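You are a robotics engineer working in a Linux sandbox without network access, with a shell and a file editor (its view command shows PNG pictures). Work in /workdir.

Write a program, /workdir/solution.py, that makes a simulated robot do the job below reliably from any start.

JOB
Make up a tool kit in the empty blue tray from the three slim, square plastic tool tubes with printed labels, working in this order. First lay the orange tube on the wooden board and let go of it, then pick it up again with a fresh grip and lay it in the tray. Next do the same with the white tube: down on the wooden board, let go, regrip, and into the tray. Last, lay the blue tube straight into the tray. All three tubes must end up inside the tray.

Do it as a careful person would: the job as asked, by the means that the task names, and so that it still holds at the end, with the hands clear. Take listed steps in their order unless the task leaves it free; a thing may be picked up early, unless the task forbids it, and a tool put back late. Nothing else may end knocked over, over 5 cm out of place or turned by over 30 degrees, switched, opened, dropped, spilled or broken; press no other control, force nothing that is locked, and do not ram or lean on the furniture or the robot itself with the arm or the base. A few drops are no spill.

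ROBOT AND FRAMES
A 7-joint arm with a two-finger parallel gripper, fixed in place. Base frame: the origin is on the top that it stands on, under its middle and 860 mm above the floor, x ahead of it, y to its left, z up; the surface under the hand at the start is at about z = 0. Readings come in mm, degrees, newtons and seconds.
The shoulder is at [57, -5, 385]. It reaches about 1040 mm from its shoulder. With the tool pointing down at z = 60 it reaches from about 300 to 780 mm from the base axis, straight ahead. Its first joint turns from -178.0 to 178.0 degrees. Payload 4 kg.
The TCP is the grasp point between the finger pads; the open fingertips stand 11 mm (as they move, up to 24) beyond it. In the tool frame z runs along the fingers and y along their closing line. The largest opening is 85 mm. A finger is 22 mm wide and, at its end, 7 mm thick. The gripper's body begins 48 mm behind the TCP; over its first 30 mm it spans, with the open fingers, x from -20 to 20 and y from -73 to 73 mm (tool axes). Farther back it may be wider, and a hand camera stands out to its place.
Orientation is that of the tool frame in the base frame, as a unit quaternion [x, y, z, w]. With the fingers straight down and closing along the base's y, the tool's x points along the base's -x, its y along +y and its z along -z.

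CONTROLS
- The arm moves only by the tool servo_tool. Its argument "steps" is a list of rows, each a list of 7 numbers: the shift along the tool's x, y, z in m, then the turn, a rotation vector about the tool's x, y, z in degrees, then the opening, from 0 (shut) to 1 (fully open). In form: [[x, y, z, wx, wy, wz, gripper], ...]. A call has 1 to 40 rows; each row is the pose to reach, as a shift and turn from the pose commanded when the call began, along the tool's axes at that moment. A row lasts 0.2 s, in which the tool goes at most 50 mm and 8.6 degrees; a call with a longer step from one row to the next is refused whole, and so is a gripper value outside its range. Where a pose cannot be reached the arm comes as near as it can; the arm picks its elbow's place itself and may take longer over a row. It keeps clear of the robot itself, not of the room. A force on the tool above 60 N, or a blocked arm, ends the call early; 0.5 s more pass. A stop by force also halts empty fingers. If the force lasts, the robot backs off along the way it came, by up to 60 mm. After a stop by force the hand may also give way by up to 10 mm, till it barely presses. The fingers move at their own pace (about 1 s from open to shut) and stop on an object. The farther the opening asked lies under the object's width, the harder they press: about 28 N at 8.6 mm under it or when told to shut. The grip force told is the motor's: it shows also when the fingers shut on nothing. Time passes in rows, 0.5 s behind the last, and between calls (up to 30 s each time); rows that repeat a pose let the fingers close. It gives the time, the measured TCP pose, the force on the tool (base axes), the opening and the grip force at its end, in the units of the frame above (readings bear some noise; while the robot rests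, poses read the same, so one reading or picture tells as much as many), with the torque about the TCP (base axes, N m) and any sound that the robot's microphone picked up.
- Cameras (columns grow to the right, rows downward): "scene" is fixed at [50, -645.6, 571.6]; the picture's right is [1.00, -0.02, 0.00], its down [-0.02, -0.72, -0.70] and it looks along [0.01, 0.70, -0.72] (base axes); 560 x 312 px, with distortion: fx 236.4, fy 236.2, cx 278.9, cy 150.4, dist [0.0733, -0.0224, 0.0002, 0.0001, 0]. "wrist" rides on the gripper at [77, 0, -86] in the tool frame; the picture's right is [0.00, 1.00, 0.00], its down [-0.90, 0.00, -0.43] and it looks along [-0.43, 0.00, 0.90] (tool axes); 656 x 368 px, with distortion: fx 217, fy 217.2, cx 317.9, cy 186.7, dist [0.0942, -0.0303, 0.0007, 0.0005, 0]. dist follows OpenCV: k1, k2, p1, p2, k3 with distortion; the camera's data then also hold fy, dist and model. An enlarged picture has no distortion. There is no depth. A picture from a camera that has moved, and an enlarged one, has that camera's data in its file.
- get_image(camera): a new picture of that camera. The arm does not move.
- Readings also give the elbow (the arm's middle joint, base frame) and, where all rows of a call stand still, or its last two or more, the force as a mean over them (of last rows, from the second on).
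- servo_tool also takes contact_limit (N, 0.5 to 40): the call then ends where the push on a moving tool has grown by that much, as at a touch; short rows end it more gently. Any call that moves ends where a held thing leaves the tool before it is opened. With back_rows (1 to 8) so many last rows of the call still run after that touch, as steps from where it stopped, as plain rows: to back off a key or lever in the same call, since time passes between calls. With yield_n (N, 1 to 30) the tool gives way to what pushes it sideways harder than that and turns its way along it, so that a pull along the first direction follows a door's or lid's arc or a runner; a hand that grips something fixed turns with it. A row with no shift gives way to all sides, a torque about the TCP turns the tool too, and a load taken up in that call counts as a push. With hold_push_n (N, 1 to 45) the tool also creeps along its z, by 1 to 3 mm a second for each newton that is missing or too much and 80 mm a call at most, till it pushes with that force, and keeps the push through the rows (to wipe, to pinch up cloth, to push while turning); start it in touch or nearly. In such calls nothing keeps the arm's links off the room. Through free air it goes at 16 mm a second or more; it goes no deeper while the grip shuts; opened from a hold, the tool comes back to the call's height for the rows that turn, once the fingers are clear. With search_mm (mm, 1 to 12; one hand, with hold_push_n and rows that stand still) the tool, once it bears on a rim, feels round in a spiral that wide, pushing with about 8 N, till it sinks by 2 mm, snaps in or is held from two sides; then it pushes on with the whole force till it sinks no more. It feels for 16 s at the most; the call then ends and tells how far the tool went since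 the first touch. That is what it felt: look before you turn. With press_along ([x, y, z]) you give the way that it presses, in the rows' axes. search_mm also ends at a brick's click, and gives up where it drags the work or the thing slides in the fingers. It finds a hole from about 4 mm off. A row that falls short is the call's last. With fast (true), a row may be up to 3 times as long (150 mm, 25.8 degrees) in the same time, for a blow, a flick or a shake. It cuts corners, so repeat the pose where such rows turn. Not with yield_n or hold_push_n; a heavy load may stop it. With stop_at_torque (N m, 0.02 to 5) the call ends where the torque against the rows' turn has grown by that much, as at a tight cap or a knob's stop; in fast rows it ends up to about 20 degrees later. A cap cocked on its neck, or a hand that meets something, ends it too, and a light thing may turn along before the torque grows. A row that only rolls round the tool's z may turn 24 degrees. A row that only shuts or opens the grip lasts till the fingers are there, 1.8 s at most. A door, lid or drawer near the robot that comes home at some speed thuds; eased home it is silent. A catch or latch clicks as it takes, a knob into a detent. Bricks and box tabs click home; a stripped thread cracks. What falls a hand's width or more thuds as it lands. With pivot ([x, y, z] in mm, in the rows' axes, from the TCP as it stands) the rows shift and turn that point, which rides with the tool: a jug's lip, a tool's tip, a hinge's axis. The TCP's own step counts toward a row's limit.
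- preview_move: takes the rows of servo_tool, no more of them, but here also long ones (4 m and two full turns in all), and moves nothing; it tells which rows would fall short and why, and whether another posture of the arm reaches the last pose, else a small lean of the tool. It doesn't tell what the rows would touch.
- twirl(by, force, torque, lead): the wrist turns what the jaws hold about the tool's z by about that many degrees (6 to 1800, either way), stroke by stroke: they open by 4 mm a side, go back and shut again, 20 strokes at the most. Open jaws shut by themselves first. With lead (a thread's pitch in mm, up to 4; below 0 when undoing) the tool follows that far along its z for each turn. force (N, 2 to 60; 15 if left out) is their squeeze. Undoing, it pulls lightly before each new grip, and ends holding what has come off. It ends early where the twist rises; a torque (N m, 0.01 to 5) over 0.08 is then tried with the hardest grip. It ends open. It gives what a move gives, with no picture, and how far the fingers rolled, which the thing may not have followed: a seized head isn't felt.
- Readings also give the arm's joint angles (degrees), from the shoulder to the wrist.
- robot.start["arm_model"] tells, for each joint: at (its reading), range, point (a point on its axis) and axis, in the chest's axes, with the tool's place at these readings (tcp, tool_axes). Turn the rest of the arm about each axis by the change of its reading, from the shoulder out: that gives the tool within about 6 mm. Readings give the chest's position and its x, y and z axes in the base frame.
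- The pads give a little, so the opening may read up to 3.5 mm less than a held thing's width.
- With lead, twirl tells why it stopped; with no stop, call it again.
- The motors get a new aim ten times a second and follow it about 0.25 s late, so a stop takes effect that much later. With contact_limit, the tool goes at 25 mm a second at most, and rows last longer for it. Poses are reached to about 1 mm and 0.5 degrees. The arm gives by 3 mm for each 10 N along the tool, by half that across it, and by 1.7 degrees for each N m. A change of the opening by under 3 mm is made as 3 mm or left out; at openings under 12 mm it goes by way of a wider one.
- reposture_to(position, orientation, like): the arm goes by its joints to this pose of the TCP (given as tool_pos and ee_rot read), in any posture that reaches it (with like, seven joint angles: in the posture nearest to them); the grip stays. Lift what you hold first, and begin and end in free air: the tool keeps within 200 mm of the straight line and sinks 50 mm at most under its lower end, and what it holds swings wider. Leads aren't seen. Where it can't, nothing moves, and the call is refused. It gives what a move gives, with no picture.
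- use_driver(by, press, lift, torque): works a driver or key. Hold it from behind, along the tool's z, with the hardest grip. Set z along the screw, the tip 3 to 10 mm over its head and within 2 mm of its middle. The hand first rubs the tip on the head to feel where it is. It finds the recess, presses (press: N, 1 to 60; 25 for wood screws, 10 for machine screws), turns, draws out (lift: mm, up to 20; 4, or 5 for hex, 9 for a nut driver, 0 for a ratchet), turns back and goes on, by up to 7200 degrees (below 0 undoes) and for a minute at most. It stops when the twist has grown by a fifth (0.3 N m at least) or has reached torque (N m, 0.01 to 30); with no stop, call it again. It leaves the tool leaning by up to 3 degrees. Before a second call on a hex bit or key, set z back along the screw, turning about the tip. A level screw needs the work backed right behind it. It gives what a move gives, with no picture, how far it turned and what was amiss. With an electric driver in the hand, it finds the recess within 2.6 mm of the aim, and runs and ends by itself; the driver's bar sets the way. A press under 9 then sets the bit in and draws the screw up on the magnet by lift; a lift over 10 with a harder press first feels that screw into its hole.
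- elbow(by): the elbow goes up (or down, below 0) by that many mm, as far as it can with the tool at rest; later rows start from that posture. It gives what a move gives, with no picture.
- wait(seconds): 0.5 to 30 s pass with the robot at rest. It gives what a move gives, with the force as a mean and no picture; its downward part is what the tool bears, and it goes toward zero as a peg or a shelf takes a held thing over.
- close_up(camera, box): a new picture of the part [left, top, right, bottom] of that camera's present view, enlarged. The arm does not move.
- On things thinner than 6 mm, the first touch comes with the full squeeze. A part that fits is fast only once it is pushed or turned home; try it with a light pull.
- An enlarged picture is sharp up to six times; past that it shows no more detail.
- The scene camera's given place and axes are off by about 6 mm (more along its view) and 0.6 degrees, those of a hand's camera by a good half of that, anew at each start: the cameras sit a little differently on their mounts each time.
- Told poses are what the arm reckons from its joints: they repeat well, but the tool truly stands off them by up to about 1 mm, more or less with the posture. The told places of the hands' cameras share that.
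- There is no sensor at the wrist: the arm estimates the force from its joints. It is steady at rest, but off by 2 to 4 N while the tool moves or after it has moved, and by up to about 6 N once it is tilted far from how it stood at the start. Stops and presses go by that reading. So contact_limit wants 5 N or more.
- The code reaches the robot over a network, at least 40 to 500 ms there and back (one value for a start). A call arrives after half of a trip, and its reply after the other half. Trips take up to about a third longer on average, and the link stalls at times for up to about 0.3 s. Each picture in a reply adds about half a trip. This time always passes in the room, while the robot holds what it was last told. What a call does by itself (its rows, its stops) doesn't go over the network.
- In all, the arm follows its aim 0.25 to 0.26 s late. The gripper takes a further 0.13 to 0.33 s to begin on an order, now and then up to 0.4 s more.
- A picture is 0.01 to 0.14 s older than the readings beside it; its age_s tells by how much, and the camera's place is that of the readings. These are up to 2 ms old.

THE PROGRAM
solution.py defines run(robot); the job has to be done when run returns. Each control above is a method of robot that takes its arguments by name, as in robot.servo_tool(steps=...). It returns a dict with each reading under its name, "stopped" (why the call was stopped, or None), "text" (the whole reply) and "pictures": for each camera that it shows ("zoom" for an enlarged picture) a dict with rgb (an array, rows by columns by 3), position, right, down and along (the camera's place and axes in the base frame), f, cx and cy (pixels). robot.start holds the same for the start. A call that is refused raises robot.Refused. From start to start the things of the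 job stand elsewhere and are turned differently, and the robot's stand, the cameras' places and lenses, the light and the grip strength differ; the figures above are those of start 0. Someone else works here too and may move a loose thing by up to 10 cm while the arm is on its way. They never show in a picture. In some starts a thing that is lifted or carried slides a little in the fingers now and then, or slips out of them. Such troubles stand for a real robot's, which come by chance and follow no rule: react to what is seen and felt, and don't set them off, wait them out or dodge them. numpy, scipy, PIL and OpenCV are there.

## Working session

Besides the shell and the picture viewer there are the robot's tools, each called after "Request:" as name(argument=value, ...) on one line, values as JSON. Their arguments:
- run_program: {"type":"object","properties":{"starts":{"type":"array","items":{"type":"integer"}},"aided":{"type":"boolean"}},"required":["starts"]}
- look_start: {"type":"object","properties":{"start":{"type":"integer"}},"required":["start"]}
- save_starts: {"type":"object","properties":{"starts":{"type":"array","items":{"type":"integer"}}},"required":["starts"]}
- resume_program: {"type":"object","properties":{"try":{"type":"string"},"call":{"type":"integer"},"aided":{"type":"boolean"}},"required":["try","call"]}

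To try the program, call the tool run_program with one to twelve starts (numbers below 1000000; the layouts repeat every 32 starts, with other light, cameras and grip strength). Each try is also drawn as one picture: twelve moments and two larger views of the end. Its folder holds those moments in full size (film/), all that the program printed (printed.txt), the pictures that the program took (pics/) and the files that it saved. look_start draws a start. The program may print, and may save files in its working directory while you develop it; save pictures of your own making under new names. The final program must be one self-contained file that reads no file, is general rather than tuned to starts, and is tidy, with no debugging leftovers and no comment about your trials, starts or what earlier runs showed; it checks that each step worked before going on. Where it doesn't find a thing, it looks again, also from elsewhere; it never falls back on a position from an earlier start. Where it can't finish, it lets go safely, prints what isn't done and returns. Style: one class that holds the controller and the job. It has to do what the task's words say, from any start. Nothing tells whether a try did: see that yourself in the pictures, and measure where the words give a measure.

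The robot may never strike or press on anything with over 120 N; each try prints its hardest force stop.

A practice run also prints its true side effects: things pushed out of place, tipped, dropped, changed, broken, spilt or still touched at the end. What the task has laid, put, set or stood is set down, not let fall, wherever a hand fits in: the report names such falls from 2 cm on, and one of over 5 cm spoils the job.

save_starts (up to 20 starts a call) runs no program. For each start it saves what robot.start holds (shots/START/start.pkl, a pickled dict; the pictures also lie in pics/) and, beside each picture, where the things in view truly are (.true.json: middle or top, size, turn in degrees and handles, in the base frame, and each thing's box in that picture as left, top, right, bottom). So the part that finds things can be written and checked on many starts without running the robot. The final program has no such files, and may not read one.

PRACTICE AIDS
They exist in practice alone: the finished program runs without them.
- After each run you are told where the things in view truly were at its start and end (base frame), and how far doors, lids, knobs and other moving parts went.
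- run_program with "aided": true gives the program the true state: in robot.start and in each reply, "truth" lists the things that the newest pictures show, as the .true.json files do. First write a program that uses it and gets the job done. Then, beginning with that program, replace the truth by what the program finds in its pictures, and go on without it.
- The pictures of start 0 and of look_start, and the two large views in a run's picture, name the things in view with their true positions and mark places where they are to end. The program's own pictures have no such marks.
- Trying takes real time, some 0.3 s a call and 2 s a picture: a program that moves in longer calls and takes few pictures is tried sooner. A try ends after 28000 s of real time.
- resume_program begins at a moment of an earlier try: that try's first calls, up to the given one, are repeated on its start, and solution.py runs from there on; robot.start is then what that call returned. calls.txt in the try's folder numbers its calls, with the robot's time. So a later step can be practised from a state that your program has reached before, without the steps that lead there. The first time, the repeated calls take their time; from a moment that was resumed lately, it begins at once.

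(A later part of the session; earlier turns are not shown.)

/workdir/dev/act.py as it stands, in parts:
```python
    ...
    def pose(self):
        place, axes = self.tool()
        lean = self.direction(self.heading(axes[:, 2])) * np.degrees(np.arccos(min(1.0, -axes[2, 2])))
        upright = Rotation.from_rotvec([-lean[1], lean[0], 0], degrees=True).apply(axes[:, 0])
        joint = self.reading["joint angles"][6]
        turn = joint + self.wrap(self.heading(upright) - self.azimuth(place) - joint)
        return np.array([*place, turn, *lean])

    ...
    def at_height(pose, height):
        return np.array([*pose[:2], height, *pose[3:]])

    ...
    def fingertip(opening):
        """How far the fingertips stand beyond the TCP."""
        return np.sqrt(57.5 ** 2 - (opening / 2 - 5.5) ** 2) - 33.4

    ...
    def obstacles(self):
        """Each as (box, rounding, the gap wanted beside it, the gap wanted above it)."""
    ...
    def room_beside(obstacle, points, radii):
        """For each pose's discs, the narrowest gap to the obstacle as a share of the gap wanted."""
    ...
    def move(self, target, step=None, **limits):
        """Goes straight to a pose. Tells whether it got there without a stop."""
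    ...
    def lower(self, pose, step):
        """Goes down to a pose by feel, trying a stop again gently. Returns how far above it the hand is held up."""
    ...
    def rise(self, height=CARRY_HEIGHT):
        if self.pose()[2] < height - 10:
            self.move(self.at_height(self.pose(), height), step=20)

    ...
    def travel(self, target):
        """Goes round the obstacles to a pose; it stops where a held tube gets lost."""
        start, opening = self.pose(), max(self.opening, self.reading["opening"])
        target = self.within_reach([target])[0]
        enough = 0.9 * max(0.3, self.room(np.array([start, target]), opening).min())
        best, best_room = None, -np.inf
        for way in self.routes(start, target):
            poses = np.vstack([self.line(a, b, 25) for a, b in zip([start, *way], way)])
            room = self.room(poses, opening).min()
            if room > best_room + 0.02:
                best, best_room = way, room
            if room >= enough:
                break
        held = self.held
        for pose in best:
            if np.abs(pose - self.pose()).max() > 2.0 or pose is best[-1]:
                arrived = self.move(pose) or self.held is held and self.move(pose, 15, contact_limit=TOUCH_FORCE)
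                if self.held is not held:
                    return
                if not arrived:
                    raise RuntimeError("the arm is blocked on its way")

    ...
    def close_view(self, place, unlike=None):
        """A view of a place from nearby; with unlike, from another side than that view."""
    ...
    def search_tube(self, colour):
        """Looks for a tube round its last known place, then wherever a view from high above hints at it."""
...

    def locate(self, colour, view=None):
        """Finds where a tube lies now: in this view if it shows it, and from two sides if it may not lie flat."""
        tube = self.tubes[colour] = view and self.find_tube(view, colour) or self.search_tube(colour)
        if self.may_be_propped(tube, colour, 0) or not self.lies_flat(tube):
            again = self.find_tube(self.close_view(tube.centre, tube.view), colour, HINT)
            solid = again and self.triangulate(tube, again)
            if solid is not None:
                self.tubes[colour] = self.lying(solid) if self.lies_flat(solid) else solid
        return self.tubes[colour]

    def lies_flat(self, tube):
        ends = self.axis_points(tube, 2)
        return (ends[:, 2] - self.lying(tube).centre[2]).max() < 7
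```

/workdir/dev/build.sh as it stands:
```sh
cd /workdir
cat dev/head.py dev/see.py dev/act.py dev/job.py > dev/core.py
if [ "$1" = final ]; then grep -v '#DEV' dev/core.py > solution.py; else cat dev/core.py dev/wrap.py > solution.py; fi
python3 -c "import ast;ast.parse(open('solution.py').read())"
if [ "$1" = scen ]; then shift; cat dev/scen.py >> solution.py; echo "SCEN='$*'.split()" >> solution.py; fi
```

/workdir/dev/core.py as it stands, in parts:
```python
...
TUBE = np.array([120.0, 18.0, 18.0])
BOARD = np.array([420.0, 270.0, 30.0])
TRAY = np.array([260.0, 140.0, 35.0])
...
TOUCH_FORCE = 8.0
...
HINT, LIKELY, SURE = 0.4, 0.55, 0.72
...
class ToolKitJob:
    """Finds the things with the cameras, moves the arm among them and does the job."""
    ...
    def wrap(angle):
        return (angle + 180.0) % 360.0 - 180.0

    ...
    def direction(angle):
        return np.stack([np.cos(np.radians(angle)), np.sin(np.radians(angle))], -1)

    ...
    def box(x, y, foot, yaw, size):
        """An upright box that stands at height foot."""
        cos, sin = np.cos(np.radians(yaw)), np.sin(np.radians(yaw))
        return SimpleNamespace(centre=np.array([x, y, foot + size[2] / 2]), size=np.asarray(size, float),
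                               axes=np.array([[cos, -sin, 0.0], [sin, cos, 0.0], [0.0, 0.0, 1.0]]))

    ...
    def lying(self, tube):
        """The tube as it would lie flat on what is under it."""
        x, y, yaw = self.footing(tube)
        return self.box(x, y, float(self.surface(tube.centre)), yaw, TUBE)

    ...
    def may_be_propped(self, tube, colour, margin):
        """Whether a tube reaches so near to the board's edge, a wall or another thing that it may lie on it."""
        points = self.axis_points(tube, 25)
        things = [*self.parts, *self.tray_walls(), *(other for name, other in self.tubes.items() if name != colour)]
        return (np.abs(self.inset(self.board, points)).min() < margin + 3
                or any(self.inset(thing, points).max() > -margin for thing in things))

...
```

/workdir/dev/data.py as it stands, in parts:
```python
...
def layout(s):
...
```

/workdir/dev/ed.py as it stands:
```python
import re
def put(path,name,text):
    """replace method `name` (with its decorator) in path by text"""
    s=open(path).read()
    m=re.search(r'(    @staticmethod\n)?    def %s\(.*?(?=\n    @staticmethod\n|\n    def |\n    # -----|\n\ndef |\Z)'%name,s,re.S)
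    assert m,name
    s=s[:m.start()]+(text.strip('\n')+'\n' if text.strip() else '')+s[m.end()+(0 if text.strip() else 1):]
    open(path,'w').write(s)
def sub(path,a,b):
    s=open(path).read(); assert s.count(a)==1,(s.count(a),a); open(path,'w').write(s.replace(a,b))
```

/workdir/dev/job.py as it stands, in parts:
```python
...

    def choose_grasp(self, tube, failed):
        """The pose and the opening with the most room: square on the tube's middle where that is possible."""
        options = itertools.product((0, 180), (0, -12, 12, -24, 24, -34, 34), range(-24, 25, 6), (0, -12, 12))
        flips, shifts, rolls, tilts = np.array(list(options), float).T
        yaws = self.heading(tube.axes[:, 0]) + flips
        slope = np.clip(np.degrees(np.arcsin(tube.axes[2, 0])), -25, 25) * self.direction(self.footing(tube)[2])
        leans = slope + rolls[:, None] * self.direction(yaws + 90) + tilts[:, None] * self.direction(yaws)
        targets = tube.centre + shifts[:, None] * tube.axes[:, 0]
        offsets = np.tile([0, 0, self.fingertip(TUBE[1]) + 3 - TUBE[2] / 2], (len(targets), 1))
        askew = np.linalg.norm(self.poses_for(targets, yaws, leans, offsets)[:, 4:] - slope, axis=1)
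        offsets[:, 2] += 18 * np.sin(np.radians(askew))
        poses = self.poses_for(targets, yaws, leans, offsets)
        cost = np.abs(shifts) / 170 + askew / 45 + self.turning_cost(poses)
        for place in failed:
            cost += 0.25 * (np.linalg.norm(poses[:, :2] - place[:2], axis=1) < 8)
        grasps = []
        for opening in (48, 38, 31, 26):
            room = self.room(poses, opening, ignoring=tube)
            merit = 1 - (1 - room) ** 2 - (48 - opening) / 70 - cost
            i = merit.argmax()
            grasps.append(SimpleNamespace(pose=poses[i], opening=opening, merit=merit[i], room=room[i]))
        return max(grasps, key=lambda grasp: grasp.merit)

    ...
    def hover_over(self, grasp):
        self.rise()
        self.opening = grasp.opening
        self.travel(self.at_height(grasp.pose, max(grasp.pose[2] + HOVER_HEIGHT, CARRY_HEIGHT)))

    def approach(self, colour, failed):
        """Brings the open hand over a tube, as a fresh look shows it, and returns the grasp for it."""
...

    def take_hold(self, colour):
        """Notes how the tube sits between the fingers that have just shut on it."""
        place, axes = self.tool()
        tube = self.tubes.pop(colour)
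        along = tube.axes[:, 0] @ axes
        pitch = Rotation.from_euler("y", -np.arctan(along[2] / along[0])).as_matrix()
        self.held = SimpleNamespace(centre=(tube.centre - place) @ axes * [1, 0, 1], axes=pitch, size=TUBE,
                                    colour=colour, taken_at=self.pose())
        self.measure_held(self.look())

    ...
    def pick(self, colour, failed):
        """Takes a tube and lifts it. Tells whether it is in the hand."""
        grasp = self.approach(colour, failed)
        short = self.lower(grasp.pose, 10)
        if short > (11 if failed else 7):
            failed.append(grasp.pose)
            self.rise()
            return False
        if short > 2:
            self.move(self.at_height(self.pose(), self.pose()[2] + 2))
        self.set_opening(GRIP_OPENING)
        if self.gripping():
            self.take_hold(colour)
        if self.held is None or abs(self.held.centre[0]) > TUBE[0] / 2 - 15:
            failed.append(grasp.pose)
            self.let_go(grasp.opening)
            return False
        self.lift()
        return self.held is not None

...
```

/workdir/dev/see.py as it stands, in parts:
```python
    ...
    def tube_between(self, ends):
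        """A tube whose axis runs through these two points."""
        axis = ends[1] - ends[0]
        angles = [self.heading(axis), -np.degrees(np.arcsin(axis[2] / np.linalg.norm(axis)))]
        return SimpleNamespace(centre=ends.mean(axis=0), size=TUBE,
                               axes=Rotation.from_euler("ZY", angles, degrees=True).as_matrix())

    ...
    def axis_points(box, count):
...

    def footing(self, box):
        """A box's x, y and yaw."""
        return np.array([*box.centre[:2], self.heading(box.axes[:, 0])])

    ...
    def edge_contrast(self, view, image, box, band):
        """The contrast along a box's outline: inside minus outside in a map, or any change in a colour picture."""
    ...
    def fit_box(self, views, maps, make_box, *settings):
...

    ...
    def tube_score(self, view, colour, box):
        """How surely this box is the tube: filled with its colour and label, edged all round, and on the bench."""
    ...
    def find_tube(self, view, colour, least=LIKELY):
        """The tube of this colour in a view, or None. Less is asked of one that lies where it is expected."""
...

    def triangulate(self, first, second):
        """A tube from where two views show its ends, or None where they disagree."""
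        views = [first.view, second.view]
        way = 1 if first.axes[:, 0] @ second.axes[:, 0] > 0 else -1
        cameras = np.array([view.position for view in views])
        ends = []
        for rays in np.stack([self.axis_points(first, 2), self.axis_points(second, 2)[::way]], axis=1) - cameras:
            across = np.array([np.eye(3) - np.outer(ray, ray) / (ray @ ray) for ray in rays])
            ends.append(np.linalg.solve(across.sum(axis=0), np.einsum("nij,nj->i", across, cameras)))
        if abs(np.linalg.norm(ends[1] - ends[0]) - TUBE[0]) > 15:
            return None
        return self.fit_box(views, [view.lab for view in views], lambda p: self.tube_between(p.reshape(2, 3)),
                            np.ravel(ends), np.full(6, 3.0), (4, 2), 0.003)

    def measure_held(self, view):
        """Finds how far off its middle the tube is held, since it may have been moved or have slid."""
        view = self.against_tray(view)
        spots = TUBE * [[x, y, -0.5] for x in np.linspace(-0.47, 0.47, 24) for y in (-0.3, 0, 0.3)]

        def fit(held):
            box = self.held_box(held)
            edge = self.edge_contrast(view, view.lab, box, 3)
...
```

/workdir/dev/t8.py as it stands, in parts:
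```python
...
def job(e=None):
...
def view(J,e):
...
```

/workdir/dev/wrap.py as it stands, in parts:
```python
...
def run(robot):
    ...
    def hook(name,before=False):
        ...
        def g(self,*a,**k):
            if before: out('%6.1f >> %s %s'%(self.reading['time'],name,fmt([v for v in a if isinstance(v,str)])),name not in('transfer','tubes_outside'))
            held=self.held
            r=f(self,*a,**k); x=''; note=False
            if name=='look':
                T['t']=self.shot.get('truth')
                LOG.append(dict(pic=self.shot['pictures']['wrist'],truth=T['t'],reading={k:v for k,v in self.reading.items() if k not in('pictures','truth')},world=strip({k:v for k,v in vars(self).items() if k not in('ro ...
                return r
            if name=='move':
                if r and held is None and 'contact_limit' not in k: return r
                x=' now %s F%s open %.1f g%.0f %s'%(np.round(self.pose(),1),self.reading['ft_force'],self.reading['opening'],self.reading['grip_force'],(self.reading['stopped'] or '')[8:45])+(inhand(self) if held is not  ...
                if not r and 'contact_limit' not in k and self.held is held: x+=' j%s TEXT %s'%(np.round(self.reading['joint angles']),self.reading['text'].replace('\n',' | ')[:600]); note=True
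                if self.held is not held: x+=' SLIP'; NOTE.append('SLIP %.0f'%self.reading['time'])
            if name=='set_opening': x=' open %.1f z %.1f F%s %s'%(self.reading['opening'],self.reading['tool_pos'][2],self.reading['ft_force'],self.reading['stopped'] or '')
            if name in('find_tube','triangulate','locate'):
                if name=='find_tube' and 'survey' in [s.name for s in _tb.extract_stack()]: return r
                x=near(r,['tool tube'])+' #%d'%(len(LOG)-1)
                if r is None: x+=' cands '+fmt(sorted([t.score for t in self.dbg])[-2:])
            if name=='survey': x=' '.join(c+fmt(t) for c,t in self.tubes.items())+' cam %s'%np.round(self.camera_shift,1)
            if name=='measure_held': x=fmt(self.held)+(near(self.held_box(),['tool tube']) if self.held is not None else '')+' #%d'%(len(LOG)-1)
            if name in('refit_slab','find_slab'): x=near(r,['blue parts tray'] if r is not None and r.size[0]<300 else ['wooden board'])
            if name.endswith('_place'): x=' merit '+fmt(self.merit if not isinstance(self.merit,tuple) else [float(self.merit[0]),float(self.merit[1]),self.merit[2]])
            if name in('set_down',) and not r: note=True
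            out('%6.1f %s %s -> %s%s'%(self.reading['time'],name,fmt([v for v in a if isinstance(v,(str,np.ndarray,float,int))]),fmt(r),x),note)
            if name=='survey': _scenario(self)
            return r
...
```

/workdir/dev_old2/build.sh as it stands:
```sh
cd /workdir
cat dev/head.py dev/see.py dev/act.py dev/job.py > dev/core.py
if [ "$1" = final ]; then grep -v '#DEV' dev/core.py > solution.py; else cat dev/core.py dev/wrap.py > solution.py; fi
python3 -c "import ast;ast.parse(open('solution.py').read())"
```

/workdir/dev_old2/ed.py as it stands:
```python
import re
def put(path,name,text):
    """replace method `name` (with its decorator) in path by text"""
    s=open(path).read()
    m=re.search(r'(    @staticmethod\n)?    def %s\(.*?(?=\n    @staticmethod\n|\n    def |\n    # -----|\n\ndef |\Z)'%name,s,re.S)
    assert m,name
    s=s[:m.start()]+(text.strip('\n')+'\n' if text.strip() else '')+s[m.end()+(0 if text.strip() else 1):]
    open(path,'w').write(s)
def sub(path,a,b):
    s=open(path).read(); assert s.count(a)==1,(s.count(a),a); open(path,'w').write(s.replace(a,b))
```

```bash
cd /workdir && for s in 66 40 69; do echo "#### $s"; grep -E "=====|find_tube \[orange|triangulate|locate|measure_held|set_opening \[6|SLIP|pick " runs/011_start$s/log.txt | grep -v "^.*locate" | cut -c1-150 | sed -e 's/  */ /g' | awk 'NR>4' ; done | head -170
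```

```text
#### 66
=========== edge
 69.9 find_tube [orange] -> <[ 372.2 -235.7 9. ] y114 p0 s0.91> ERR [ -2.8 4.3 -16. ] 1.2 tilt 16 #9
 73.9 find_tube [orange,0.40] -> <[ 374.2 -245.2 9. ] y111 p0 s1.12> ERR [ 3.2 -1.2 -16. ] -3.1 tilt 16 #10
 73.9 triangulate [] -> <[ 373.1 -242.3 14.7] y112 p6> ERR [ 2.1 1.7 -10.3] -1.8 tilt 16 #10
 81.5 find_tube [orange] -> <[ 372.2 -245.5 31.9] y114 p0 s0.78> ERR [ 1.2 -1.5 6.9] -0.0 tilt 16 #11
 87.8 find_tube [orange,0.40] -> <[ 366.9 -248.4 9. ] y121 p0 s0.86> ERR [ -4.1 -4.4 -16. ] 7.0 tilt 16 #12
 87.8 triangulate [] -> <[ 372.6 -245.5 22. ] y114 p15> ERR [ 1.6 -1.5 -3. ] -0.1 tilt 16 #12
 99.8 set_opening [6.00] -> None open 18.0 z 40.1 F[-0.2, 1.1, -1.1] 
 99.8 measure_held [] -> None<[-4. 0. 18.7] y0 p0> ERR [-0.8 2. -2. ] 0.0 tilt 16 #13
 103.5 pick [orange] -> True
=========== rim_out
 123.1 find_tube [orange] -> <[461.4 415.1 9. ] y138 p0 s0.95> ERR [ -0.6 -0.9 -18. ] -2.1 tilt 19 #14
 128.1 find_tube [orange] -> <[463.7 416. 9. ] y140 p0 s1.10> ERR [ 1.7 -0. -18. ] 0.2 tilt 19 #15
 137.7 set_opening [6.00] -> None open 17.7 z 26.8 F[-0.7, -0.3, -1.6] 
 137.7 measure_held [] -> None<[ 0. 0. 17.8] y0 p0> ERR [ 2.1 -1.1 -18. ] 0.4 tilt 18 #16
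 141.6 pick [orange] -> True
=========== rim_in
 155.8 find_tube [orange] -> <[560.1 417. 13. ] y124 p0 s0.93> ERR [ 2.1 2. -16. ] 0.2 tilt 20 #17
 160.2 find_tube [orange] -> <[552.1 427.6 13. ] y124 p0 s0.92> ERR [ -5.9 12.6 -16. ] 0.4 tilt 20 #18
 167.8 find_tube [orange,0.40] -> <[557.2 416.7 13. ] y126 p0 s1.00> ERR [ -0.8 1.7 -16. ] 2.2 tilt 20 #19
 167.8 triangulate [] -> <[556.6 422.5 31.7] y125 p-5> ERR [-1.4 7.5 2.7] 1.4 tilt 20 #19
 175.1 find_tube [orange] -> <[559.8 413.6 13. ] y124 p0 s1.00> ERR [ 1.8 -1.4 -16. ] 0.3 tilt 20 #20
 183.8 set_opening [6.00] -> None open 21.6 z 30.1 F[0.7, 0.0, -1.5] 
 183.8 measure_held [] -> None<[12. 0. 17.1] y0 p0> ERR [ 1.8 -2.1 -16. ] -0.1 tilt 20 #21
 187.5 pick [orange] -> True
=========== flange
 208.5 find_tube [orange] -> <[305.2 -67. 39. ] y145 p0 s0.86> ERR [ -0.8 2. -17. ] -2.6 tilt 17 #22
 212.8 find_tube [orange,0.40] -> <[302.5 -71.4 39. ] y150 p0 s0.99> ERR [ -3.5 -2.4 -17. ] 2.5 tilt 17 #23
 212.8 triangulate [] -> <[305.3 -70.6 46.8] y149 p5> ERR [-0.7 -1.6 -9.2] 1.3 tilt 17 #23
 216.8 find_tube [orange] -> <[307.1 -67.5 49.3] y147 p0 s1.00> ERR [ 1.1 1.5 -6.7] -1.2 tilt 17 #24
 221.3 find_tube [orange,0.40] -> <[301.1 -72.1 39. ] y155 p0 s0.91> ERR [ -4.9 -3.1 -17. ] 7.2 tilt 17 #25
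 221.3 triangulate [] -> <[304.9 -68.3 50.3] y149 p14> ERR [-1.1 0.7 -5.7] 1.2 tilt 17 #25
 233.0 set_opening [6.00] -> None open 18.0 z 67.3 F[-0.2, -2.0, -0.6] 
 233.0 measure_held [] -> None<[-2. -0. 17.7] y0 p-0> ERR [-2.2 2.2 -5.4] -0.7 tilt 17 #26
 236.5 pick [orange] -> True
=========== cover
 249.8 find_tube [orange] -> <[407.7 -69.7 39. ] y15 p0 s0.91> ERR [ 2.7 1.3 -14. ] 2.0 tilt 13 #27
 255.3 find_tube [orange,0.40] -> <[406.9 -74.5 39. ] y7 p0 s1.09> ERR [ 1.9 -3.5 -14. ] -5.7 tilt 13 #28
 255.3 triangulate [] -> <[405.4 -71.1 47.2] y13 p15> ERR [ 0.4 -0.1 -5.8] 0.3 tilt 13 #28
 259.4 find_tube [orange] -> <[408.3 -70.6 39. ] y14 p0 s0.92> ERR [ 3.3 0.4 -14. ] 0.7 tilt 13 #29
 262.9 find_tube [orange,0.40] -> <[408.4 -75.5 59.8] y20 p0 s0.81> ERR [ 3.4 -4.5 6.8] 7.5 tilt 13 #30
 262.9 triangulate [] -> <[407.2 -71.1 50.8] y13 p14> ERR [ 2.2 -0.1 -2.2] 0.5 tilt 13 #30
 273.3 set_opening [6.00] -> None open 18.0 z 65.0 F[0.3, 0.0, -0.5] 
 273.3 measure_held [] -> None<[10. 0. 17.8] y0 p-0> ERR [-0. 0.6 -2.7] -0.4 tilt 13 #31
 276.8 pick [orange] -> True
=========== tube
 294.2 find_tube [orange] -> <[ 577.7 -271.9 9. ] y76 p0 s0.77> ERR [ -1.3 0.1 -14. ] 0.1 tilt 15 #32
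 297.8 find_tube [orange,0.40] -> <[ 573. -269.1 9. ] y69 p0 s0.92> ERR [ -6. 2.9 -14. ] -6.9 tilt 15 #33
 297.8 triangulate [] -> <[ 578.7 -269.9 19.9] y77 p-14> ERR [-0.3 2.1 -3.1] 0.7 tilt 15 #33
 304.3 find_tube [orange] -> None #34 cands [0.46,0.46]
 309.9 find_tube [orange] -> <[ 580. -269.1 9. ] y77 p0 s0.71> ERR [ 1. 2.9 -14. ] 0.9 tilt 15 #35
 314.1 find_tube [orange] -> <[ 575.4 -268.3 9. ] y71 p0 s0.69> ERR [ -3.6 3.7 -14. ] -5.2 tilt 15 #36
 316.4 find_tube [orange,0.40] -> <[ 575.2 -268.4 9. ] y71 p0 s0.89> ERR [ -3.8 3.6 -14. ] -5.1 tilt 15 #37
 316.4 triangulate [] -> <[ 578.9 -270. 17.7] y76 p-12> ERR [-0.1 2. -5.3] -0.2 tilt 15 #37
 328.9 set_opening [6.00] -> None open 18.0 z 30.3 F[0.4, 0.0, -1.6] 
 328.9 measure_held [] -> None<[-30. -0. 18.] y0 p0> ERR [-1.3 -3.9 -5.2] -0.1 tilt 14 #38
 332.6 pick [orange] -> True
#### 40
=========== edge
 69.8 find_tube [orange] -> <[501.3 182. 9. ] y102 p0 s0.90> ERR [ -1.7 9. -16. ] -0.2 tilt 17 #8
 74.4 find_tube [orange,0.40] -> <[498.9 173.5 9. ] y105 p0 s1.13> ERR [ -4.1 0.5 -16. ] 2.6 tilt 17 #9
 74.4 triangulate [] -> <[502.5 175.7 31.3] y102 p10> ERR [-0.5 2.7 6.3] 0.4 tilt 17 #9
 80.3 find_tube [orange] -> <[502.5 171.3 9. ] y102 p0 s0.95> ERR [ -0.5 -1.7 -16. ] 0.2 tilt 17 #10
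 86.0 find_tube [orange,0.40] -> <[490.8 178.9 9. ] y109 p0 s0.83> ERR [-12.2 5.9 -16. ] 6.7 tilt 17 #11
 86.0 triangulate [] -> <[502.2 171.1 24.9] y102 p15> ERR [-0.8 -1.9 -0.1] -0.3 tilt 17 #11
 99.1 set_opening [6.00] -> None open 18.0 z 42.2 F[-0.8, 0.9, 1.3] 
 99.1 measure_held [] -> None<[ 0. 0. 18.1] y0 p-0> ERR [ 0.1 -1.8 -0.3] -0.1 tilt 16 #12
 103.0 pick [orange] -> True
=========== rim_out
 121.2 find_tube [orange] -> <[178.5 622.4 9. ] y134 p0 s0.99> ERR [ -3.5 -1.6 -20. ] 1.6 tilt 19 #13
 125.1 find_tube [orange] -> <[186.2 618.1 9. ] y131 p0 s0.86> ERR [ 4.2 -5.9 -20. ] -0.9 tilt 19 #14
 131.8 find_tube [orange,0.40] -> <[181.7 624.7 33.4] y140 p0 s0.90> ERR [-0.3 0.7 4.4] 7.5 tilt 19 #15
 131.8 triangulate [] -> <[181.2 622.7 28.8] y132 p19> ERR [-0.8 -1.3 -0.2] -0.4 tilt 19 #15
 136.8 find_tube [orange] -> <[181.2 623.9 9. ] y132 p0 s0.99> ERR [ -0.8 -0.1 -20. ] 0.0 tilt 19 #16
 142.8 find_tube [orange,0.40] -> <[180.9 624.9 32.2] y140 p0 s0.90> ERR [-1.1 0.9 3.2] 7.7 tilt 19 #17
 142.8 triangulate [] -> <[181.4 622.9 29.1] y131 p20> ERR [-0.6 -1.1 0.1] -0.7 tilt 19 #17
 154.8 set_opening [6.00] -> None open 18.0 z 46.0 F[0.4, 0.7, 0.5] 
 154.8 measure_held [] -> None<[ 0. -0. 18.] y0 p0> ERR [ 0.8 -0.1 0. ] 0.4 tilt 19 #18
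 158.9 pick [orange] -> True
=========== rim_in
 173.9 find_tube [orange] -> <[120.3 696.1 13. ] y108 p0 s0.99> ERR [ -0.7 -4.9 -17. ] -1.3 tilt 17 #19
 178.3 find_tube [orange,0.40] -> <[122.3 699.4 13. ] y111 p0 s1.20> ERR [ 5.3 -1.6 -17. ] 1.6 tilt 16 #20
 178.3 triangulate [] -> <[120.6 699. 23.5] y109 p-11> ERR [ 3.6 -2. -6.5] 0.0 tilt 16 #20
 185.7 find_tube [orange] -> <[117. 695.7 13. ] y107 p0 s0.95> ERR [ -0. -5.3 -17. ] -2.1 tilt 16 #21
 191.8 find_tube [orange,0.40] -> <[107.3 698.1 13. ] y100 p0 s1.19> ERR [ -9.7 -2.9 -17. ] -9.3 tilt 16 #22
 191.8 triangulate [] -> <[113.7 699.7 21.8] y106 p-10> ERR [-3.3 -1.3 -8.2] -3.4 tilt 16 #22
 203.6 set_opening [6.00] -> None open 18.0 z 41.9 F[-0.2, 0.2, 1.1] 
 203.6 measure_held [] -> None<[-4. 0. 19.7] y0 p6> ERR [ 1.9 -4.6 -6.5] 1.0 tilt 16 #23
 207.4 pick [orange] -> True
=========== flange
 222.6 find_tube [orange] -> <[240.6 252.4 26.9] y76 p0 s0.80> ERR [ -4.4 0.4 -31.1] -1.1 tilt 19 #24
 228.3 find_tube [orange,0.40] -> <[245.7 247.6 48.3] y80 p0 s0.81> ERR [ 0.7 -4.4 -9.7] 2.8 tilt 19 #25
 228.3 triangulate [] -> <[244.6 250.7 57.9] y78 p-19> ERR [-0.4 -1.3 -0.1] 0.6 tilt 19 #25
 232.5 find_tube [orange] -> <[245. 250.4 58.7] y78 p0 s0.80> ERR [-0. -1.6 0.7] 1.0 tilt 19 #26
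 235.8 find_tube [orange,0.40] -> <[232.9 253.5 39. ] y66 p0 s0.89> ERR [-12.1 1.5 -19. ] -11.4 tilt 19 #27
 235.8 triangulate [] -> <[244.2 251.1 56.6] y78 p-19> ERR [-0.8 -0.9 -1.4] 0.6 tilt 19 #27
 246.3 set_opening [6.00] -> None open 18.0 z 70.1 F[-1.1, 1.3, 1.7] 
 246.3 measure_held [] -> None<[-12. 0. 18.4] y0 p-0> ERR [-0.4 -2.1 -1.3] -0.5 tilt 19 #28
 249.9 pick [orange] -> True
=========== cover
 263.2 find_tube [orange] -> <[354.7 280.6 39. ] y49 p0 s0.89> ERR [ -1.3 0.6 -13. ] 1.7 tilt 13 #29
 267.7 find_tube [orange,0.40] -> <[358.3 278.4 39. ] y44 p0 s1.09> ERR [ 2.3 -1.6 -13. ] -2.9 tilt 13 #30
 267.7 triangulate [] -> <[355.1 278.8 50.9] y47 p16> ERR [-0.9 -1.2 -1.1] 0.2 tilt 13 #30
 272.0 find_tube [orange] -> <[355.3 281. 39. ] y46 p0 s0.88> ERR [ -0.7 1. -13. ] -0.8 tilt 13 #31
 275.6 find_tube [orange,0.40] -> <[353.6 281.7 56.6] y40 p0 s0.83> ERR [-2.4 1.7 4.6] -6.6 tilt 13 #32
 275.6 triangulate [] -> <[354.8 279.5 50.6] y46 p13> ERR [-1.2 -0.5 -1.4] -0.7 tilt 13 #32
 286.4 set_opening [6.00] -> None open 18.0 z 65.5 F[-0.6, 0.9, 2.5] 
 286.4 measure_held [] -> None<[12. 0. 18.1] y0 p0> ERR [-0.4 -1.1 -1.4] 0.4 tilt 13 #33
 290.1 pick [orange] -> True
=========== tube
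 308.0 find_tube [orange] -> <[595.3 347.4 9. ] y43 p0 s0.82> ERR [ 2.3 5.4 -17. ] -0.8 tilt 17 #34
 312.8 find_tube [orange,0.40] -> <[592.1 336.4 9. ] y46 p0 s1.05> ERR [ -0.9 -5.6 -17. ] 2.2 tilt 17 #35
 312.8 triangulate [] -> <[594. 343.6 34.3] y44 p-13> ERR [1. 1.6 8.3] 0.1 tilt 17 #35
 318.5 find_tube [orange] -> <[590.7 340. 20.7] y44 p0 s0.66> ERR [-2.3 -2. -5.3] 0.3 tilt 17 #36
 324.9 find_tube [orange,0.40] -> <[598.2 342. 16.1] y52 p0 s0.75> ERR [ 5.2 -0. -9.9] 7.7 tilt 17 #37
 324.9 triangulate [] -> <[592.7 342.7 30. ] y44 p-9> ERR [-0.3 0.7 4. ] -0.1 tilt 17 #37
 338.8 set_opening [6.00] -> None open 18.0 z 48.3 F[-0.7, 0.0, 2.1] 
 338.8 measure_held [] -> None<[ 0. 0. 18.5] y0 p0> ERR [-0.1 -1.1 4.1] -0.0 tilt 17 #38
 342.4 pick [orange] -> True
#### 69
=========== edge
 70.9 find_tube [orange] -> <[ 422.4 -185.5 9. ] y50 p0 s0.96> ERR [ 1.4 4.5 -15. ] 2.0 tilt 19 #9
 76.0 find_tube [orange,0.40] -> <[ 416.9 -185.2 9. ] y53 p0 s0.90> ERR [ -4.1 4.8 -15. ] 5.1 tilt 19 #10
 76.0 triangulate [] -> <[ 421.4 -186.4 18.7] y50 p8> ERR [ 0.4 3.6 -5.3] 2.0 tilt 19 #10
 81.9 find_tube [orange] -> <[ 425.4 -185.2 9. ] y49 p0 s1.04> ERR [ 4.4 4.8 -15. ] 0.8 tilt 19 #11
 89.2 find_tube [orange,0.40] -> <[ 414.4 -184.4 9. ] y56 p0 s1.04> ERR [ -6.6 5.6 -15. ] 7.8 tilt 19 #12
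 89.2 triangulate [] -> <[ 423.7 -186.9 17.3] y49 p4> ERR [ 2.7 3.1 -6.7] 1.0 tilt 19 #12
 101.3 set_opening [6.00] -> None open 17.8 z 35.2 F[0.8, -1.1, 0.9] 
 101.3 measure_held [] -> None<[-12. 0. 18.7] y0 p0> ERR [ 2.9 3.9 -6.7] -0.0 tilt 15 #13
 104.7 pick [orange] -> True
=========== rim_out
 122.7 find_tube [orange] -> <[516.8 340. 9. ] y37 p0 s0.98> ERR [ -4.2 3. -20. ] 3.2 tilt 19 #14
 126.7 find_tube [orange,0.40] -> <[522.3 335.1 9. ] y31 p0 s1.18> ERR [ 3.3 -2.9 -19. ] -3.1 tilt 19 #15
 126.7 triangulate [] -> <[519.7 337.8 27.5] y34 p19> ERR [ 0.7 -0.2 -0.5] 0.3 tilt 19 #15
 133.0 find_tube [orange] -> <[520.1 338.9 9. ] y34 p0 s0.98> ERR [ 1.1 0.9 -19. ] -0.1 tilt 19 #16
 138.7 find_tube [orange,0.40] -> <[523.3 353.8 9. ] y42 p0 s0.84> ERR [ 4.3 15.8 -19. ] 7.5 tilt 19 #17
 138.7 triangulate [] -> <[517.8 338.3 28.5] y34 p19> ERR [-1.2 0.3 0.5] 0.3 tilt 19 #17
 150.1 set_opening [6.00] -> None open 17.8 z 45.7 F[-0.2, -0.4, 1.8] 
 150.1 measure_held [] -> None<[ 0. 0. 18.3] y0 p0> ERR [-0.7 -0. 0.5] -0.1 tilt 19 #18
 152.6 move [[497. 288. 120. -3. 16. 11.]] -> False now [509.3 324.7 69.7 -2.2 15.7 11.1] F[-0.5, -1.2, 2.1] open 1.0 g0 in row 2: the held thi
 152.6 pick [orange] -> False
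 159.6 find_tube [orange] -> <[514.7 342.1 9. ] y34 p0 s0.98> ERR [ -1.3 1.1 -19. ] 0.1 tilt 18 #19
 163.8 find_tube [orange,0.40] -> <[519. 339.1 9. ] y31 p0 s1.19> ERR [ 3. -1.9 -19. ] -3.2 tilt 18 #20
 163.8 triangulate [] -> <[515.3 341.2 29.4] y34 p18> ERR [-0.7 0.2 1.4] 0.2 tilt 18 #20
 169.5 find_tube [orange] -> <[515.4 342. 9. ] y34 p0 s0.98> ERR [ -0.6 1. -19. ] -0.4 tilt 18 #21
 176.7 find_tube [orange,0.40] -> <[515.9 341.6 31.3] y41 p0 s0.86> ERR [-0.1 0.6 3.3] 7.4 tilt 18 #22
 176.7 triangulate [] -> <[513.9 341.3 28.1] y33 p20> ERR [-2.1 0.3 0.1] -0.5 tilt 18 #22
 188.5 set_opening [6.00] -> None open 17.8 z 44.6 F[0.2, -1.5, 1.8] 
 188.5 measure_held [] -> None<[ 0. 0. 17.6] y0 p-0> ERR [-1.4 -0.6 0. ] 0.2 tilt 19 #23
 192.1 pick [orange] -> True
=========== rim_in
 207.2 find_tube [orange] -> <[618.9 358.5 13. ] y53 p0 s1.00> ERR [ -3.1 -2.5 -16. ] -0.8 tilt 17 #24
 210.1 find_tube [orange,0.40] -> <[616.7 365.5 13. ] y50 p0 s1.17> ERR [ -7.3 5.5 -16. ] -4.2 tilt 17 #25
 210.1 triangulate [] -> <[620.5 361.1 25.6] y55 p-13> ERR [-3.5 1.1 -3.4] 1.1 tilt 17 #25
 214.7 find_tube [orange] -> <[621.3 355.8 13. ] y55 p0 s0.90> ERR [ -2.7 -4.2 -16. ] 0.7 tilt 17 #26
 220.5 find_tube [orange,0.40] -> <[616.9 365.6 13. ] y50 p0 s1.16> ERR [ -7.1 5.6 -16. ] -4.5 tilt 17 #27
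 220.5 triangulate [] -> <[620.7 358.8 27.3] y55 p-10> ERR [-3.3 -1.2 -1.7] 0.7 tilt 17 #27
 232.3 set_opening [6.00] -> None open 17.8 z 45.7 F[-0.1, -1.1, 1.5] 
 232.3 measure_held [] -> None<[-0. 0. 18.7] y0 p0> ERR [-2.4 -1.8 -1.7] 0.4 tilt 16 #28
 236.0 pick [orange] -> True
=========== flange
 249.5 find_tube [orange] -> <[354.5 33.5 39. ] y17 p0 s0.89> ERR [ -2.5 2.5 -19. ] -1.9 tilt 19 #29
 255.8 find_tube [orange,0.40] -> <[355.3 26.7 39. ] y22 p0 s1.10> ERR [ -1.7 -4.3 -19. ] 3.3 tilt 19 #30
 255.8 triangulate [] -> <[356.1 30.9 56.2] y19 p-20> ERR [-0.9 -0.1 -1.8] 0.4 tilt 19 #30
 260.2 find_tube [orange] -> <[356.3 31.9 59.6] y19 p0 s0.82> ERR [-0.7 0.9 1.6] -0.1 tilt 19 #31
 264.4 find_tube [orange,0.40] -> <[349.1 35.6 60.8] y18 p0 s0.88> ERR [-7.9 4.6 2.8] -1.0 tilt 19 #32
 264.4 triangulate [] -> <[352. 31.6 48.7] y18 p-3> ERR [-5. 0.6 -9.3] -1.3 tilt 19 #32
 268.6 find_tube [orange] -> <[354.5 31.5 52.4] y19 p0 s1.03> ERR [-2.5 0.5 -5.6] -0.4 tilt 19 #33
 273.4 find_tube [orange,0.40] -> <[352.1 39.2 39. ] y12 p0 s0.93> ERR [ -4.9 8.2 -19. ] -7.3 tilt 19 #34
```

```bash
cd /workdir && cat > dev/t20.py <<'E'
import sys; sys.path.insert(0,'dev')
from t8 import *
import glob,re,os
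cv2.setNumThreads(1)
def pairs(pat):
  P=[]
  for f in sorted(glob.glob(pat)):
    L=pickle.load(open(f,'rb')); txt=open(f[:-7]+'log.txt').read().split('\n')
    for n,l in enumerate(txt):
        if ' triangulate ' not in l: continue
        k=int(l.rsplit('#',1)[1]); fs=[x for x in txt[:n] if re.search(r'find_tube \[orange',x) and '-> <' in x]
        i=max([x for x in fs if int(x.rsplit('#',1)[1])<k][-2:],key=lambda x:(int(x.rsplit('#',1)[1])==k-1 or 0)*0+float(re.search(r' s([\d.]+)>',x).group(1)) if 0 else int(x.rsplit('#',1)[1])); i=int(i.rsplit('#',1)[1])
        T=[]
        for m in(i,k):
            e=L[m]; J=job(e); J.camera_shift=e['world']['camera_shift']; J.gains=e['world']['gains']; T.append(J.find_tube(view(J,e),'orange',0.3))
        t=min([t for t in e['truth'] if t['name']=='tool tube'],key=lambda t:np.linalg.norm(t['centre']-T[1].centre)+abs((t['yaw']-J.footing(T[1])[2]+90)%180-90)); J.robot=None; J.dbg=None
        P.append((f[5:16]+':%d'%k,J,T,t))
  return P
if __name__=='__main__':
    if len(sys.argv)>1: pickle.dump(pairs(sys.argv[1]),open('dev/t20.pkl','wb'))
    P=pickle.load(open('dev/t20.pkl','rb')); E=[]; import time; t0=time.time()
    for i,J,T,t in P:
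        b=J.triangulate(*T)
        if b is None: print(i,'none'); continue
        e=b.centre-t['centre']; p=abs(np.degrees(np.arcsin(b.axes[2,0]))); tt=min(t['tilt']%90,90-t['tilt']%90); E.append([np.hypot(*e[:2]),e[2],p-tt])
        if abs(e[2])>4 or abs(p-tt)>6: print(i,e,'pitch %.0f true %s'%(p,t['tilt']),'base %.0f'%np.linalg.norm(T[0].view.position-T[1].view.position))
    print(len(E),np.percentile(E,[0,10,50,90,100],axis=0).T,(time.time()-t0)/len(P))
E
python3 dev/t20.py 'runs/011_*/log.pkl' | tail -3
cat > /tmp/e.py <<'E'
import sys; sys.path.insert(0,'dev')
from ed import *
put('dev/see.py','triangulate','''
    def triangulate(self, first, second):
        """A tube as two views of it agree, with each end at whatever height fits best."""
        views = [first.view, second.view]

        def between(ends):
            return self.tube_between(ends.reshape(2, 3))

        def contrast(tube, band=3):
            return sum(self.edge_contrast(view, view.lab, tube, band).total for view in views)

        fits = []
        for tube in (first, second):
            camera = tube.view.position
            rays = self.axis_points(tube, 2) - camera
            heights = [pair for pair in itertools.product(range(9, 95, 5), repeat=2) if np.ptp(pair) < 60]
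            guesses = [np.ravel(camera + rays * ((pair - camera[2]) / rays[:, 2])[:, None]) for pair in heights]
            for start in sorted(guesses, key=lambda ends: -contrast(between(ends), 5))[:2]:
                fits.append(self.fit_box(views, [view.lab for view in views], between, start, np.full(6, 4.0), (5, 2)))
        return max(fits, key=contrast)
''')
E
python3 /tmp/e.py; sh dev/build.sh; python3 dev/t20.py
```

```text
34 [[  0.4   0.8   2.1   4.1   7.6]
 [-10.3  -7.7  -1.8   2.6   8.3]
 [-15.8 -11.5  -2.4   1.7   3.3]] 0.053192036492483954
011_start40:20 [ 3.  -1.6 -6.2] pitch 18 true 16 base 78
011_start40:25 [-0.4 -2.5 -4.7] pitch 13 true 19 base 83
011_start40:35 [-0.1  0.3  2.5] pitch 24 true 17 base 70
011_start66:10 [  4.3  -0.9 -21.2] pitch 2 true 16 base 135
011_start66:19 [ 1.9  1.2 -5.6] pitch 16 true 20 base 144
011_start66:28 [ 0.  -0.2 -5.9] pitch 16 true 13 base 123
011_start69:20 [-3.1 -1.4  0.9] pitch 26 true 18 base 61
011_start69:36 [-3.5  1.2 -6.6] pitch 9 true 19 base 134
35 [[  0.2   0.8   1.7   3.4   4.4]
 [-21.2  -5.8  -1.1   1.    2.7]
 [-13.6  -4.    1.7   4.2   8. ]] 0.3894918305533273
```

```bash
cd /workdir && cat > /tmp/e.py <<'E'
import sys; sys.path.insert(0,'dev')
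from ed import *
put('dev/see.py','triangulate','''
    def triangulate(self, first, second, colour):
        """A tube as two views of it agree best: level or sloping either way, at whatever height."""
        views = [first.view, second.view]
        labs = [view.lab for view in views]

        def between(ends):
            return self.tube_between(ends.reshape(2, 3))

        def contrast(ends):
            return sum(self.edge_contrast(view, view.lab, between(ends), 5).total for view in views)

        fits = []
        for tube, slopes in itertools.product((first, second), ((0,), (15, 25, 35, 45), (-15, -25, -35, -45))):
            camera = tube.view.position
            rays = self.axis_points(tube, 2) - camera
            heights = [low + np.maximum([slope, -slope], 0) for low in range(9, 75, 4) for slope in slopes]
            start = max((np.ravel(camera + rays * (pair - camera[2])[:, None] / rays[:, 2:]) for pair in heights),
                        key=contrast)
            fits.append(self.fit_box(views, labs, between, start, np.full(6, 4.0), (5, 2)))
        return max(fits, key=lambda tube: sum(self.tube_score(view, colour, tube) for view in views))
''')
sub('dev/t20.py','J.triangulate(*T)',"J.triangulate(*T,'orange')")
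E
python3 /tmp/e.py; sh dev/build.sh; python3 dev/t20.py
```

```text
011_start40:20 [ 3.4 -2.4 -8.3] pitch 12 true 16 base 78
011_start66:10 [  0.8   8.  -20. ] pitch 5 true 16 base 135
011_start66:19 [ 2.   0.9 -5.5] pitch 17 true 20 base 144
011_start66:23 [ 0.2 -1.8 -4.2] pitch 18 true 17 base 161
011_start66:28 [ 0.  -0.3 -6. ] pitch 16 true 13 base 123
011_start69:36 [-3.5  1.2 -6.9] pitch 10 true 19 base 134
35 [[  0.3   0.8   1.7   3.2   8. ]
 [-20.   -5.8  -1.    1.    2.8]
 [-10.6  -3.8   1.4   3.5   5.8]] 0.5530606610434395
```

```bash
cd /workdir && cat > /tmp/e.py <<'E'
import sys; sys.path.insert(0,'dev')
from ed import *
A='dev/act.py'; J='dev/job.py'
put(A,'locate','''
    def locate(self, colour, view=None):
        """Finds where a tube lies now: in this view if it shows it, and from two sides if it may not lie flat."""
        tube = self.tubes[colour] = view and self.find_tube(view, colour) or self.search_tube(colour)
        if self.may_be_propped(tube, colour, 8) or not self.lies_flat(tube):
            again = self.find_tube(self.close_view(tube.centre, tube.view), colour, HINT)
            if again is not None and np.linalg.norm((again.centre - tube.centre)[:2]) < 35:
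                solid = self.triangulate(tube, again, colour)
                self.tubes[colour] = self.lying(solid) if self.lies_flat(solid) else solid
        return self.tubes[colour]
''')
sub(A,'''                arrived = self.move(pose) or self.held is held and self.move(pose, 15, contact_limit=TOUCH_FORCE)
                if self.held is not held:
''','''                arrived = self.move(pose, **({} if best_room > 0 else {"contact_limit": TOUCH_FORCE}))
                if not arrived and self.held is held:
                    arrived = self.move(pose, 5, contact_limit=TOUCH_FORCE)
                if self.held is not held:
''')
sub(J,'def choose_grasp(self, tube, failed):','def choose_grasp(self, tube, failed, openings=(48, 38, 31, 26), depth=TUBE[2] - 3):')
sub(J,'''        """The pose and the opening with the most room: square on the tube's middle where that is possible."""
''','''        """The pose and opening with the most room, the fingertips this far below the tube's top.

        It is square on the tube's middle where that is possible.
        """
''')
sub(J,'self.fingertip(TUBE[1]) + 3 - TUBE[2] / 2]','self.fingertip(TUBE[1]) - depth + TUBE[2] / 2]')
sub(J,'for opening in (48, 38, 31, 26):','for opening in openings:')
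sub(J,'''    def take_hold(''','''    def drag_clear(self, colour):
        """Drags a tube that lies too close to something for a finger into the open, by pressing on its top."""
        tube = self.tubes[colour]
        others = [item for item in self.obstacles() if item[0] is not tube]
        ways = np.column_stack([self.direction(np.arange(0, 360, 15)), np.zeros(24)])
        clearance = 0.0
        for distance in (8, 16, 24):
            points = self.axis_points(tube, 9) + distance * ways[:, None]
            clearance += np.min([self.room_beside(item, points, 0) * item[2] for item in others], axis=0)
        way = ways[clearance.argmax()]
        tube.centre = tube.centre + 3 * way
        press = self.choose_grasp(tube, [], openings=(0,), depth=0)
        self.hover_over(press)
        self.lower(self.at_height(press.pose, press.pose[2] - 10), 5)
        self.move(self.pose() + np.append(24 * way, np.zeros(3)), 4, hold_push_n=TOUCH_FORCE)
        tube.centre = tube.centre + 20 * way
        self.rise()

    def take_hold(''')
sub(J,'''        grasp = self.approach(colour, failed)
''','''        grasp = self.approach(colour, failed)
        if grasp.room < 0.15 and self.lies_flat(self.tubes[colour]):
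            self.drag_clear(colour)
            grasp = self.approach(colour, failed)
''')
sub('dev/wrap.py',"'nudge'","'drag_clear'")
sub('dev/wrap.py',"if r and held is None and 'contact_limit' not in k: return r","if r and held is None and not k: return r")
sub('dev/wrap.py',"if not r and 'contact_limit' not in k and self.held is held","if not r and not k and self.held is held")
E
python3 /tmp/e.py; sh dev/build.sh scen beside wall outwall pair; cat > dev/t21.py <<'E'
import sys; sys.path.insert(0,'dev')
from t8 import *
import time
R=[]
for s in range(32):
    st=pickle.load(open(f'shots/{s}/start.pkl','rb')); J=ToolKitJob(N(start=st)); W=data.layout(s)
    J.board=J.box(*W['board'][:2],0,W['board'][3],BOARD); J.tray=J.box(*W['tray'][:2],0,W['tray'][3]+90,TRAY) if 'tray' in W else None
    J.bottles=[J.box(*p,0,0,[0,0,292]) for p in W['lids']]; J.tubes={c:J.box(*v[:2],0,v[3],TUBE) for c,v in W['tubes'].items()}
    for c,t in J.tubes.items():
        t0=time.time(); g=J.choose_grasp(t,[]); R.append((round(g.room,2),s,c,g.opening,np.round(g.pose[3:]).tolist(),np.linalg.norm((g.pose[:3]-t.centre)[:2]).round(),J.tray is not None and J.may_be_propped(t,c,8)))
for r in sorted(R)[:8]+[r for r in R if r[-1]]: print(*r)
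print(time.time()-t0, [r for r in R if np.hypot(*r[4][1:])>10])
E
python3 dev/t21.py
```

```text
0.69 6 orange 38 [48.0, 0.0, 0.0] 0.0 False
0.74 21 orange 26 [51.0, 0.0, 0.0] 34.0 False
0.75 2 orange 48 [36.0, -6.0, 1.0] 34.0 False
0.76 12 orange 48 [47.0, 0.0, 0.0] 24.0 False
0.76 26 orange 48 [-5.0, 0.0, 0.0] 12.0 False
0.78 25 orange 48 [44.0, 0.0, 0.0] 34.0 False
0.83 8 blue 48 [104.0, 0.0, 0.0] 24.0 False
0.83 10 orange 48 [-115.0, 0.0, 0.0] 12.0 False
0.0424647331237793 []
```

Request:
run_program(starts=[66,40], aided=true)

```text
start 66: the program ran to its end; ended at 238 s after 132 calls; force stops 0; side effects: bench tray tipped; tooltube on the floor; bench tray on the floor; bench tray was pushed out of place; bench tray was dropped, not set down; picture: runs/012_start66/film.png
truly, at the start (base frame, mm): tool tube middle [371.0, 365.0, 9.0], turned -97.0 degrees; wooden board top [350.0, -59.0, 30.0], turned 0.0 degrees; blue parts tray top [581.0, 404.0, 4.0], turned 174.0 degrees; tool tube middle [303.0, -288.0, 9.0], turned -33.0 degrees; tool tube middle [582.0, -296.0, 9.0], turned 13.0 degrees; anodised end cover middle [460.0, -59.0, 41.0], turned 12.0 degrees; wooden board middle [350.0, -59.0, 15.0], turned 3.0 degrees; steel flange middle [250.0, -29.0, 46.0], turned 0.0 degrees
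truly, at the end (base frame, mm): tool tube middle [640.0, -273.0, -851.0], turned -131.0 degrees; wooden board top [350.0, -59.0, 30.0], turned 0.0 degrees; tool tube middle [303.0, -288.0, 9.0], turned -33.0 degrees; tool tube middle [582.0, -293.0, 9.0], turned 13.0 degrees; lid middle [180.0, 475.0, 284.0], turned 100.0 degrees; lid middle [180.0, 380.0, 284.0], turned 0.0 degrees; lid middle [275.0, 495.0, 284.0], turned 150.0 degrees; lid middle [270.0, 400.0, 284.0], turned 50.0 degrees; lid middle [-80.0, 450.0, 284.0], turned -160.0 degrees; water bottle middle [180.0, 475.0, 144.0], turned 100.0 degrees; water bottle middle [180.0, 380.0, 144.0], turned 0.0 degrees; water bottle middle [275.0, 495.0, 144.0], turned 150.0 degrees; water bottle middle [270.0, 400.0, 144.0], turned 50.0 degrees; water bottle middle [-80.0, 450.0, 144.0], turned -160.0 degrees
truly, parts that move: spray bottle trigger turns from 0 (shut) to 20 (open) degrees: -0 at the start, -0 to -0 on the way, -0 at the end; workbench end cabinet second drawer slides from 0 (shut) to 410 (open) mm: 0 at the start, 0 to 0 on the way, 0 at the end; workbench end cabinet third drawer slides from 0 (shut) to 410 (open) mm: 0 at the start, 0 to 0 on the way, 0 at the end
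Stopped, because the orange tube is not found. Not done: laying the orange tube on the board, laying the orange tube on the tray, laying the white tube on the board, laying the white tube on the tray, laying the blue tube on the tray.
  72.4 >> search_tube [orange] |  108.3 >> search_tube [orange] |  118.1 >> drag_clear [orange] |  159.6 >> search_tube [orange] |  200.7 >> search_tube [orange] | ..5

start 40: the program ran to its end; ended at 455 s after 227 calls; force stops 0; side effects: none; picture: runs/012_start40/film.png
truly, at the start (base frame, mm): tool tube middle [202.0, 431.0, 9.0], turned -135.0 degrees; wooden board top [321.0, 245.0, 30.0], turned 45.0 degrees; blue parts tray top [127.0, 726.0, 4.0], turned 124.0 degrees; tool tube middle [417.0, 74.0, 9.0], turned -126.0 degrees; tool tube middle [583.0, 332.0, 9.0], turned -46.0 degrees; anodised end cover middle [399.0, 322.0, 41.0], turned 57.0 degrees; wooden board middle [321.0, 245.0, 15.0], turned 48.0 degrees; steel flange middle [229.0, 195.0, 46.0], turned 45.0 degrees
truly, at the end (base frame, mm): tool tube middle [483.0, 205.0, 9.0], turned -133.0 degrees; wooden board top [321.0, 245.0, 30.0], turned 45.0 degrees; blue parts tray top [127.0, 726.0, 4.0], turned 124.0 degrees; tool tube middle [412.0, 78.0, 9.0], turned -126.0 degrees; tool tube middle [583.0, 332.0, 9.0], turned -46.0 degrees; anodised end cover middle [399.0, 323.0, 41.0], turned 57.0 degrees; wooden board middle [321.0, 245.0, 15.0], turned 48.0 degrees; steel flange middle [229.0, 195.0, 46.0], turned 45.0 degrees
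RESULT [0, 'beside'] FAILED
Stopped, because scenario. Not done: laying the orange tube on the board, laying the orange tube on the tray, laying the white tube on the board, laying the white tube on the tray, laying the blue tube on the tray.
  68.6 >> search_tube [orange] |   84.9 >> search_tube [orange] |  102.2 >> drag_clear [orange] |  156.8 >> search_tube [orange] |  172.3 >> search_tube [orange] |  187.7 >> drag_clear [orange] | ..18 |  449.2 >> search_tube [orange]
```

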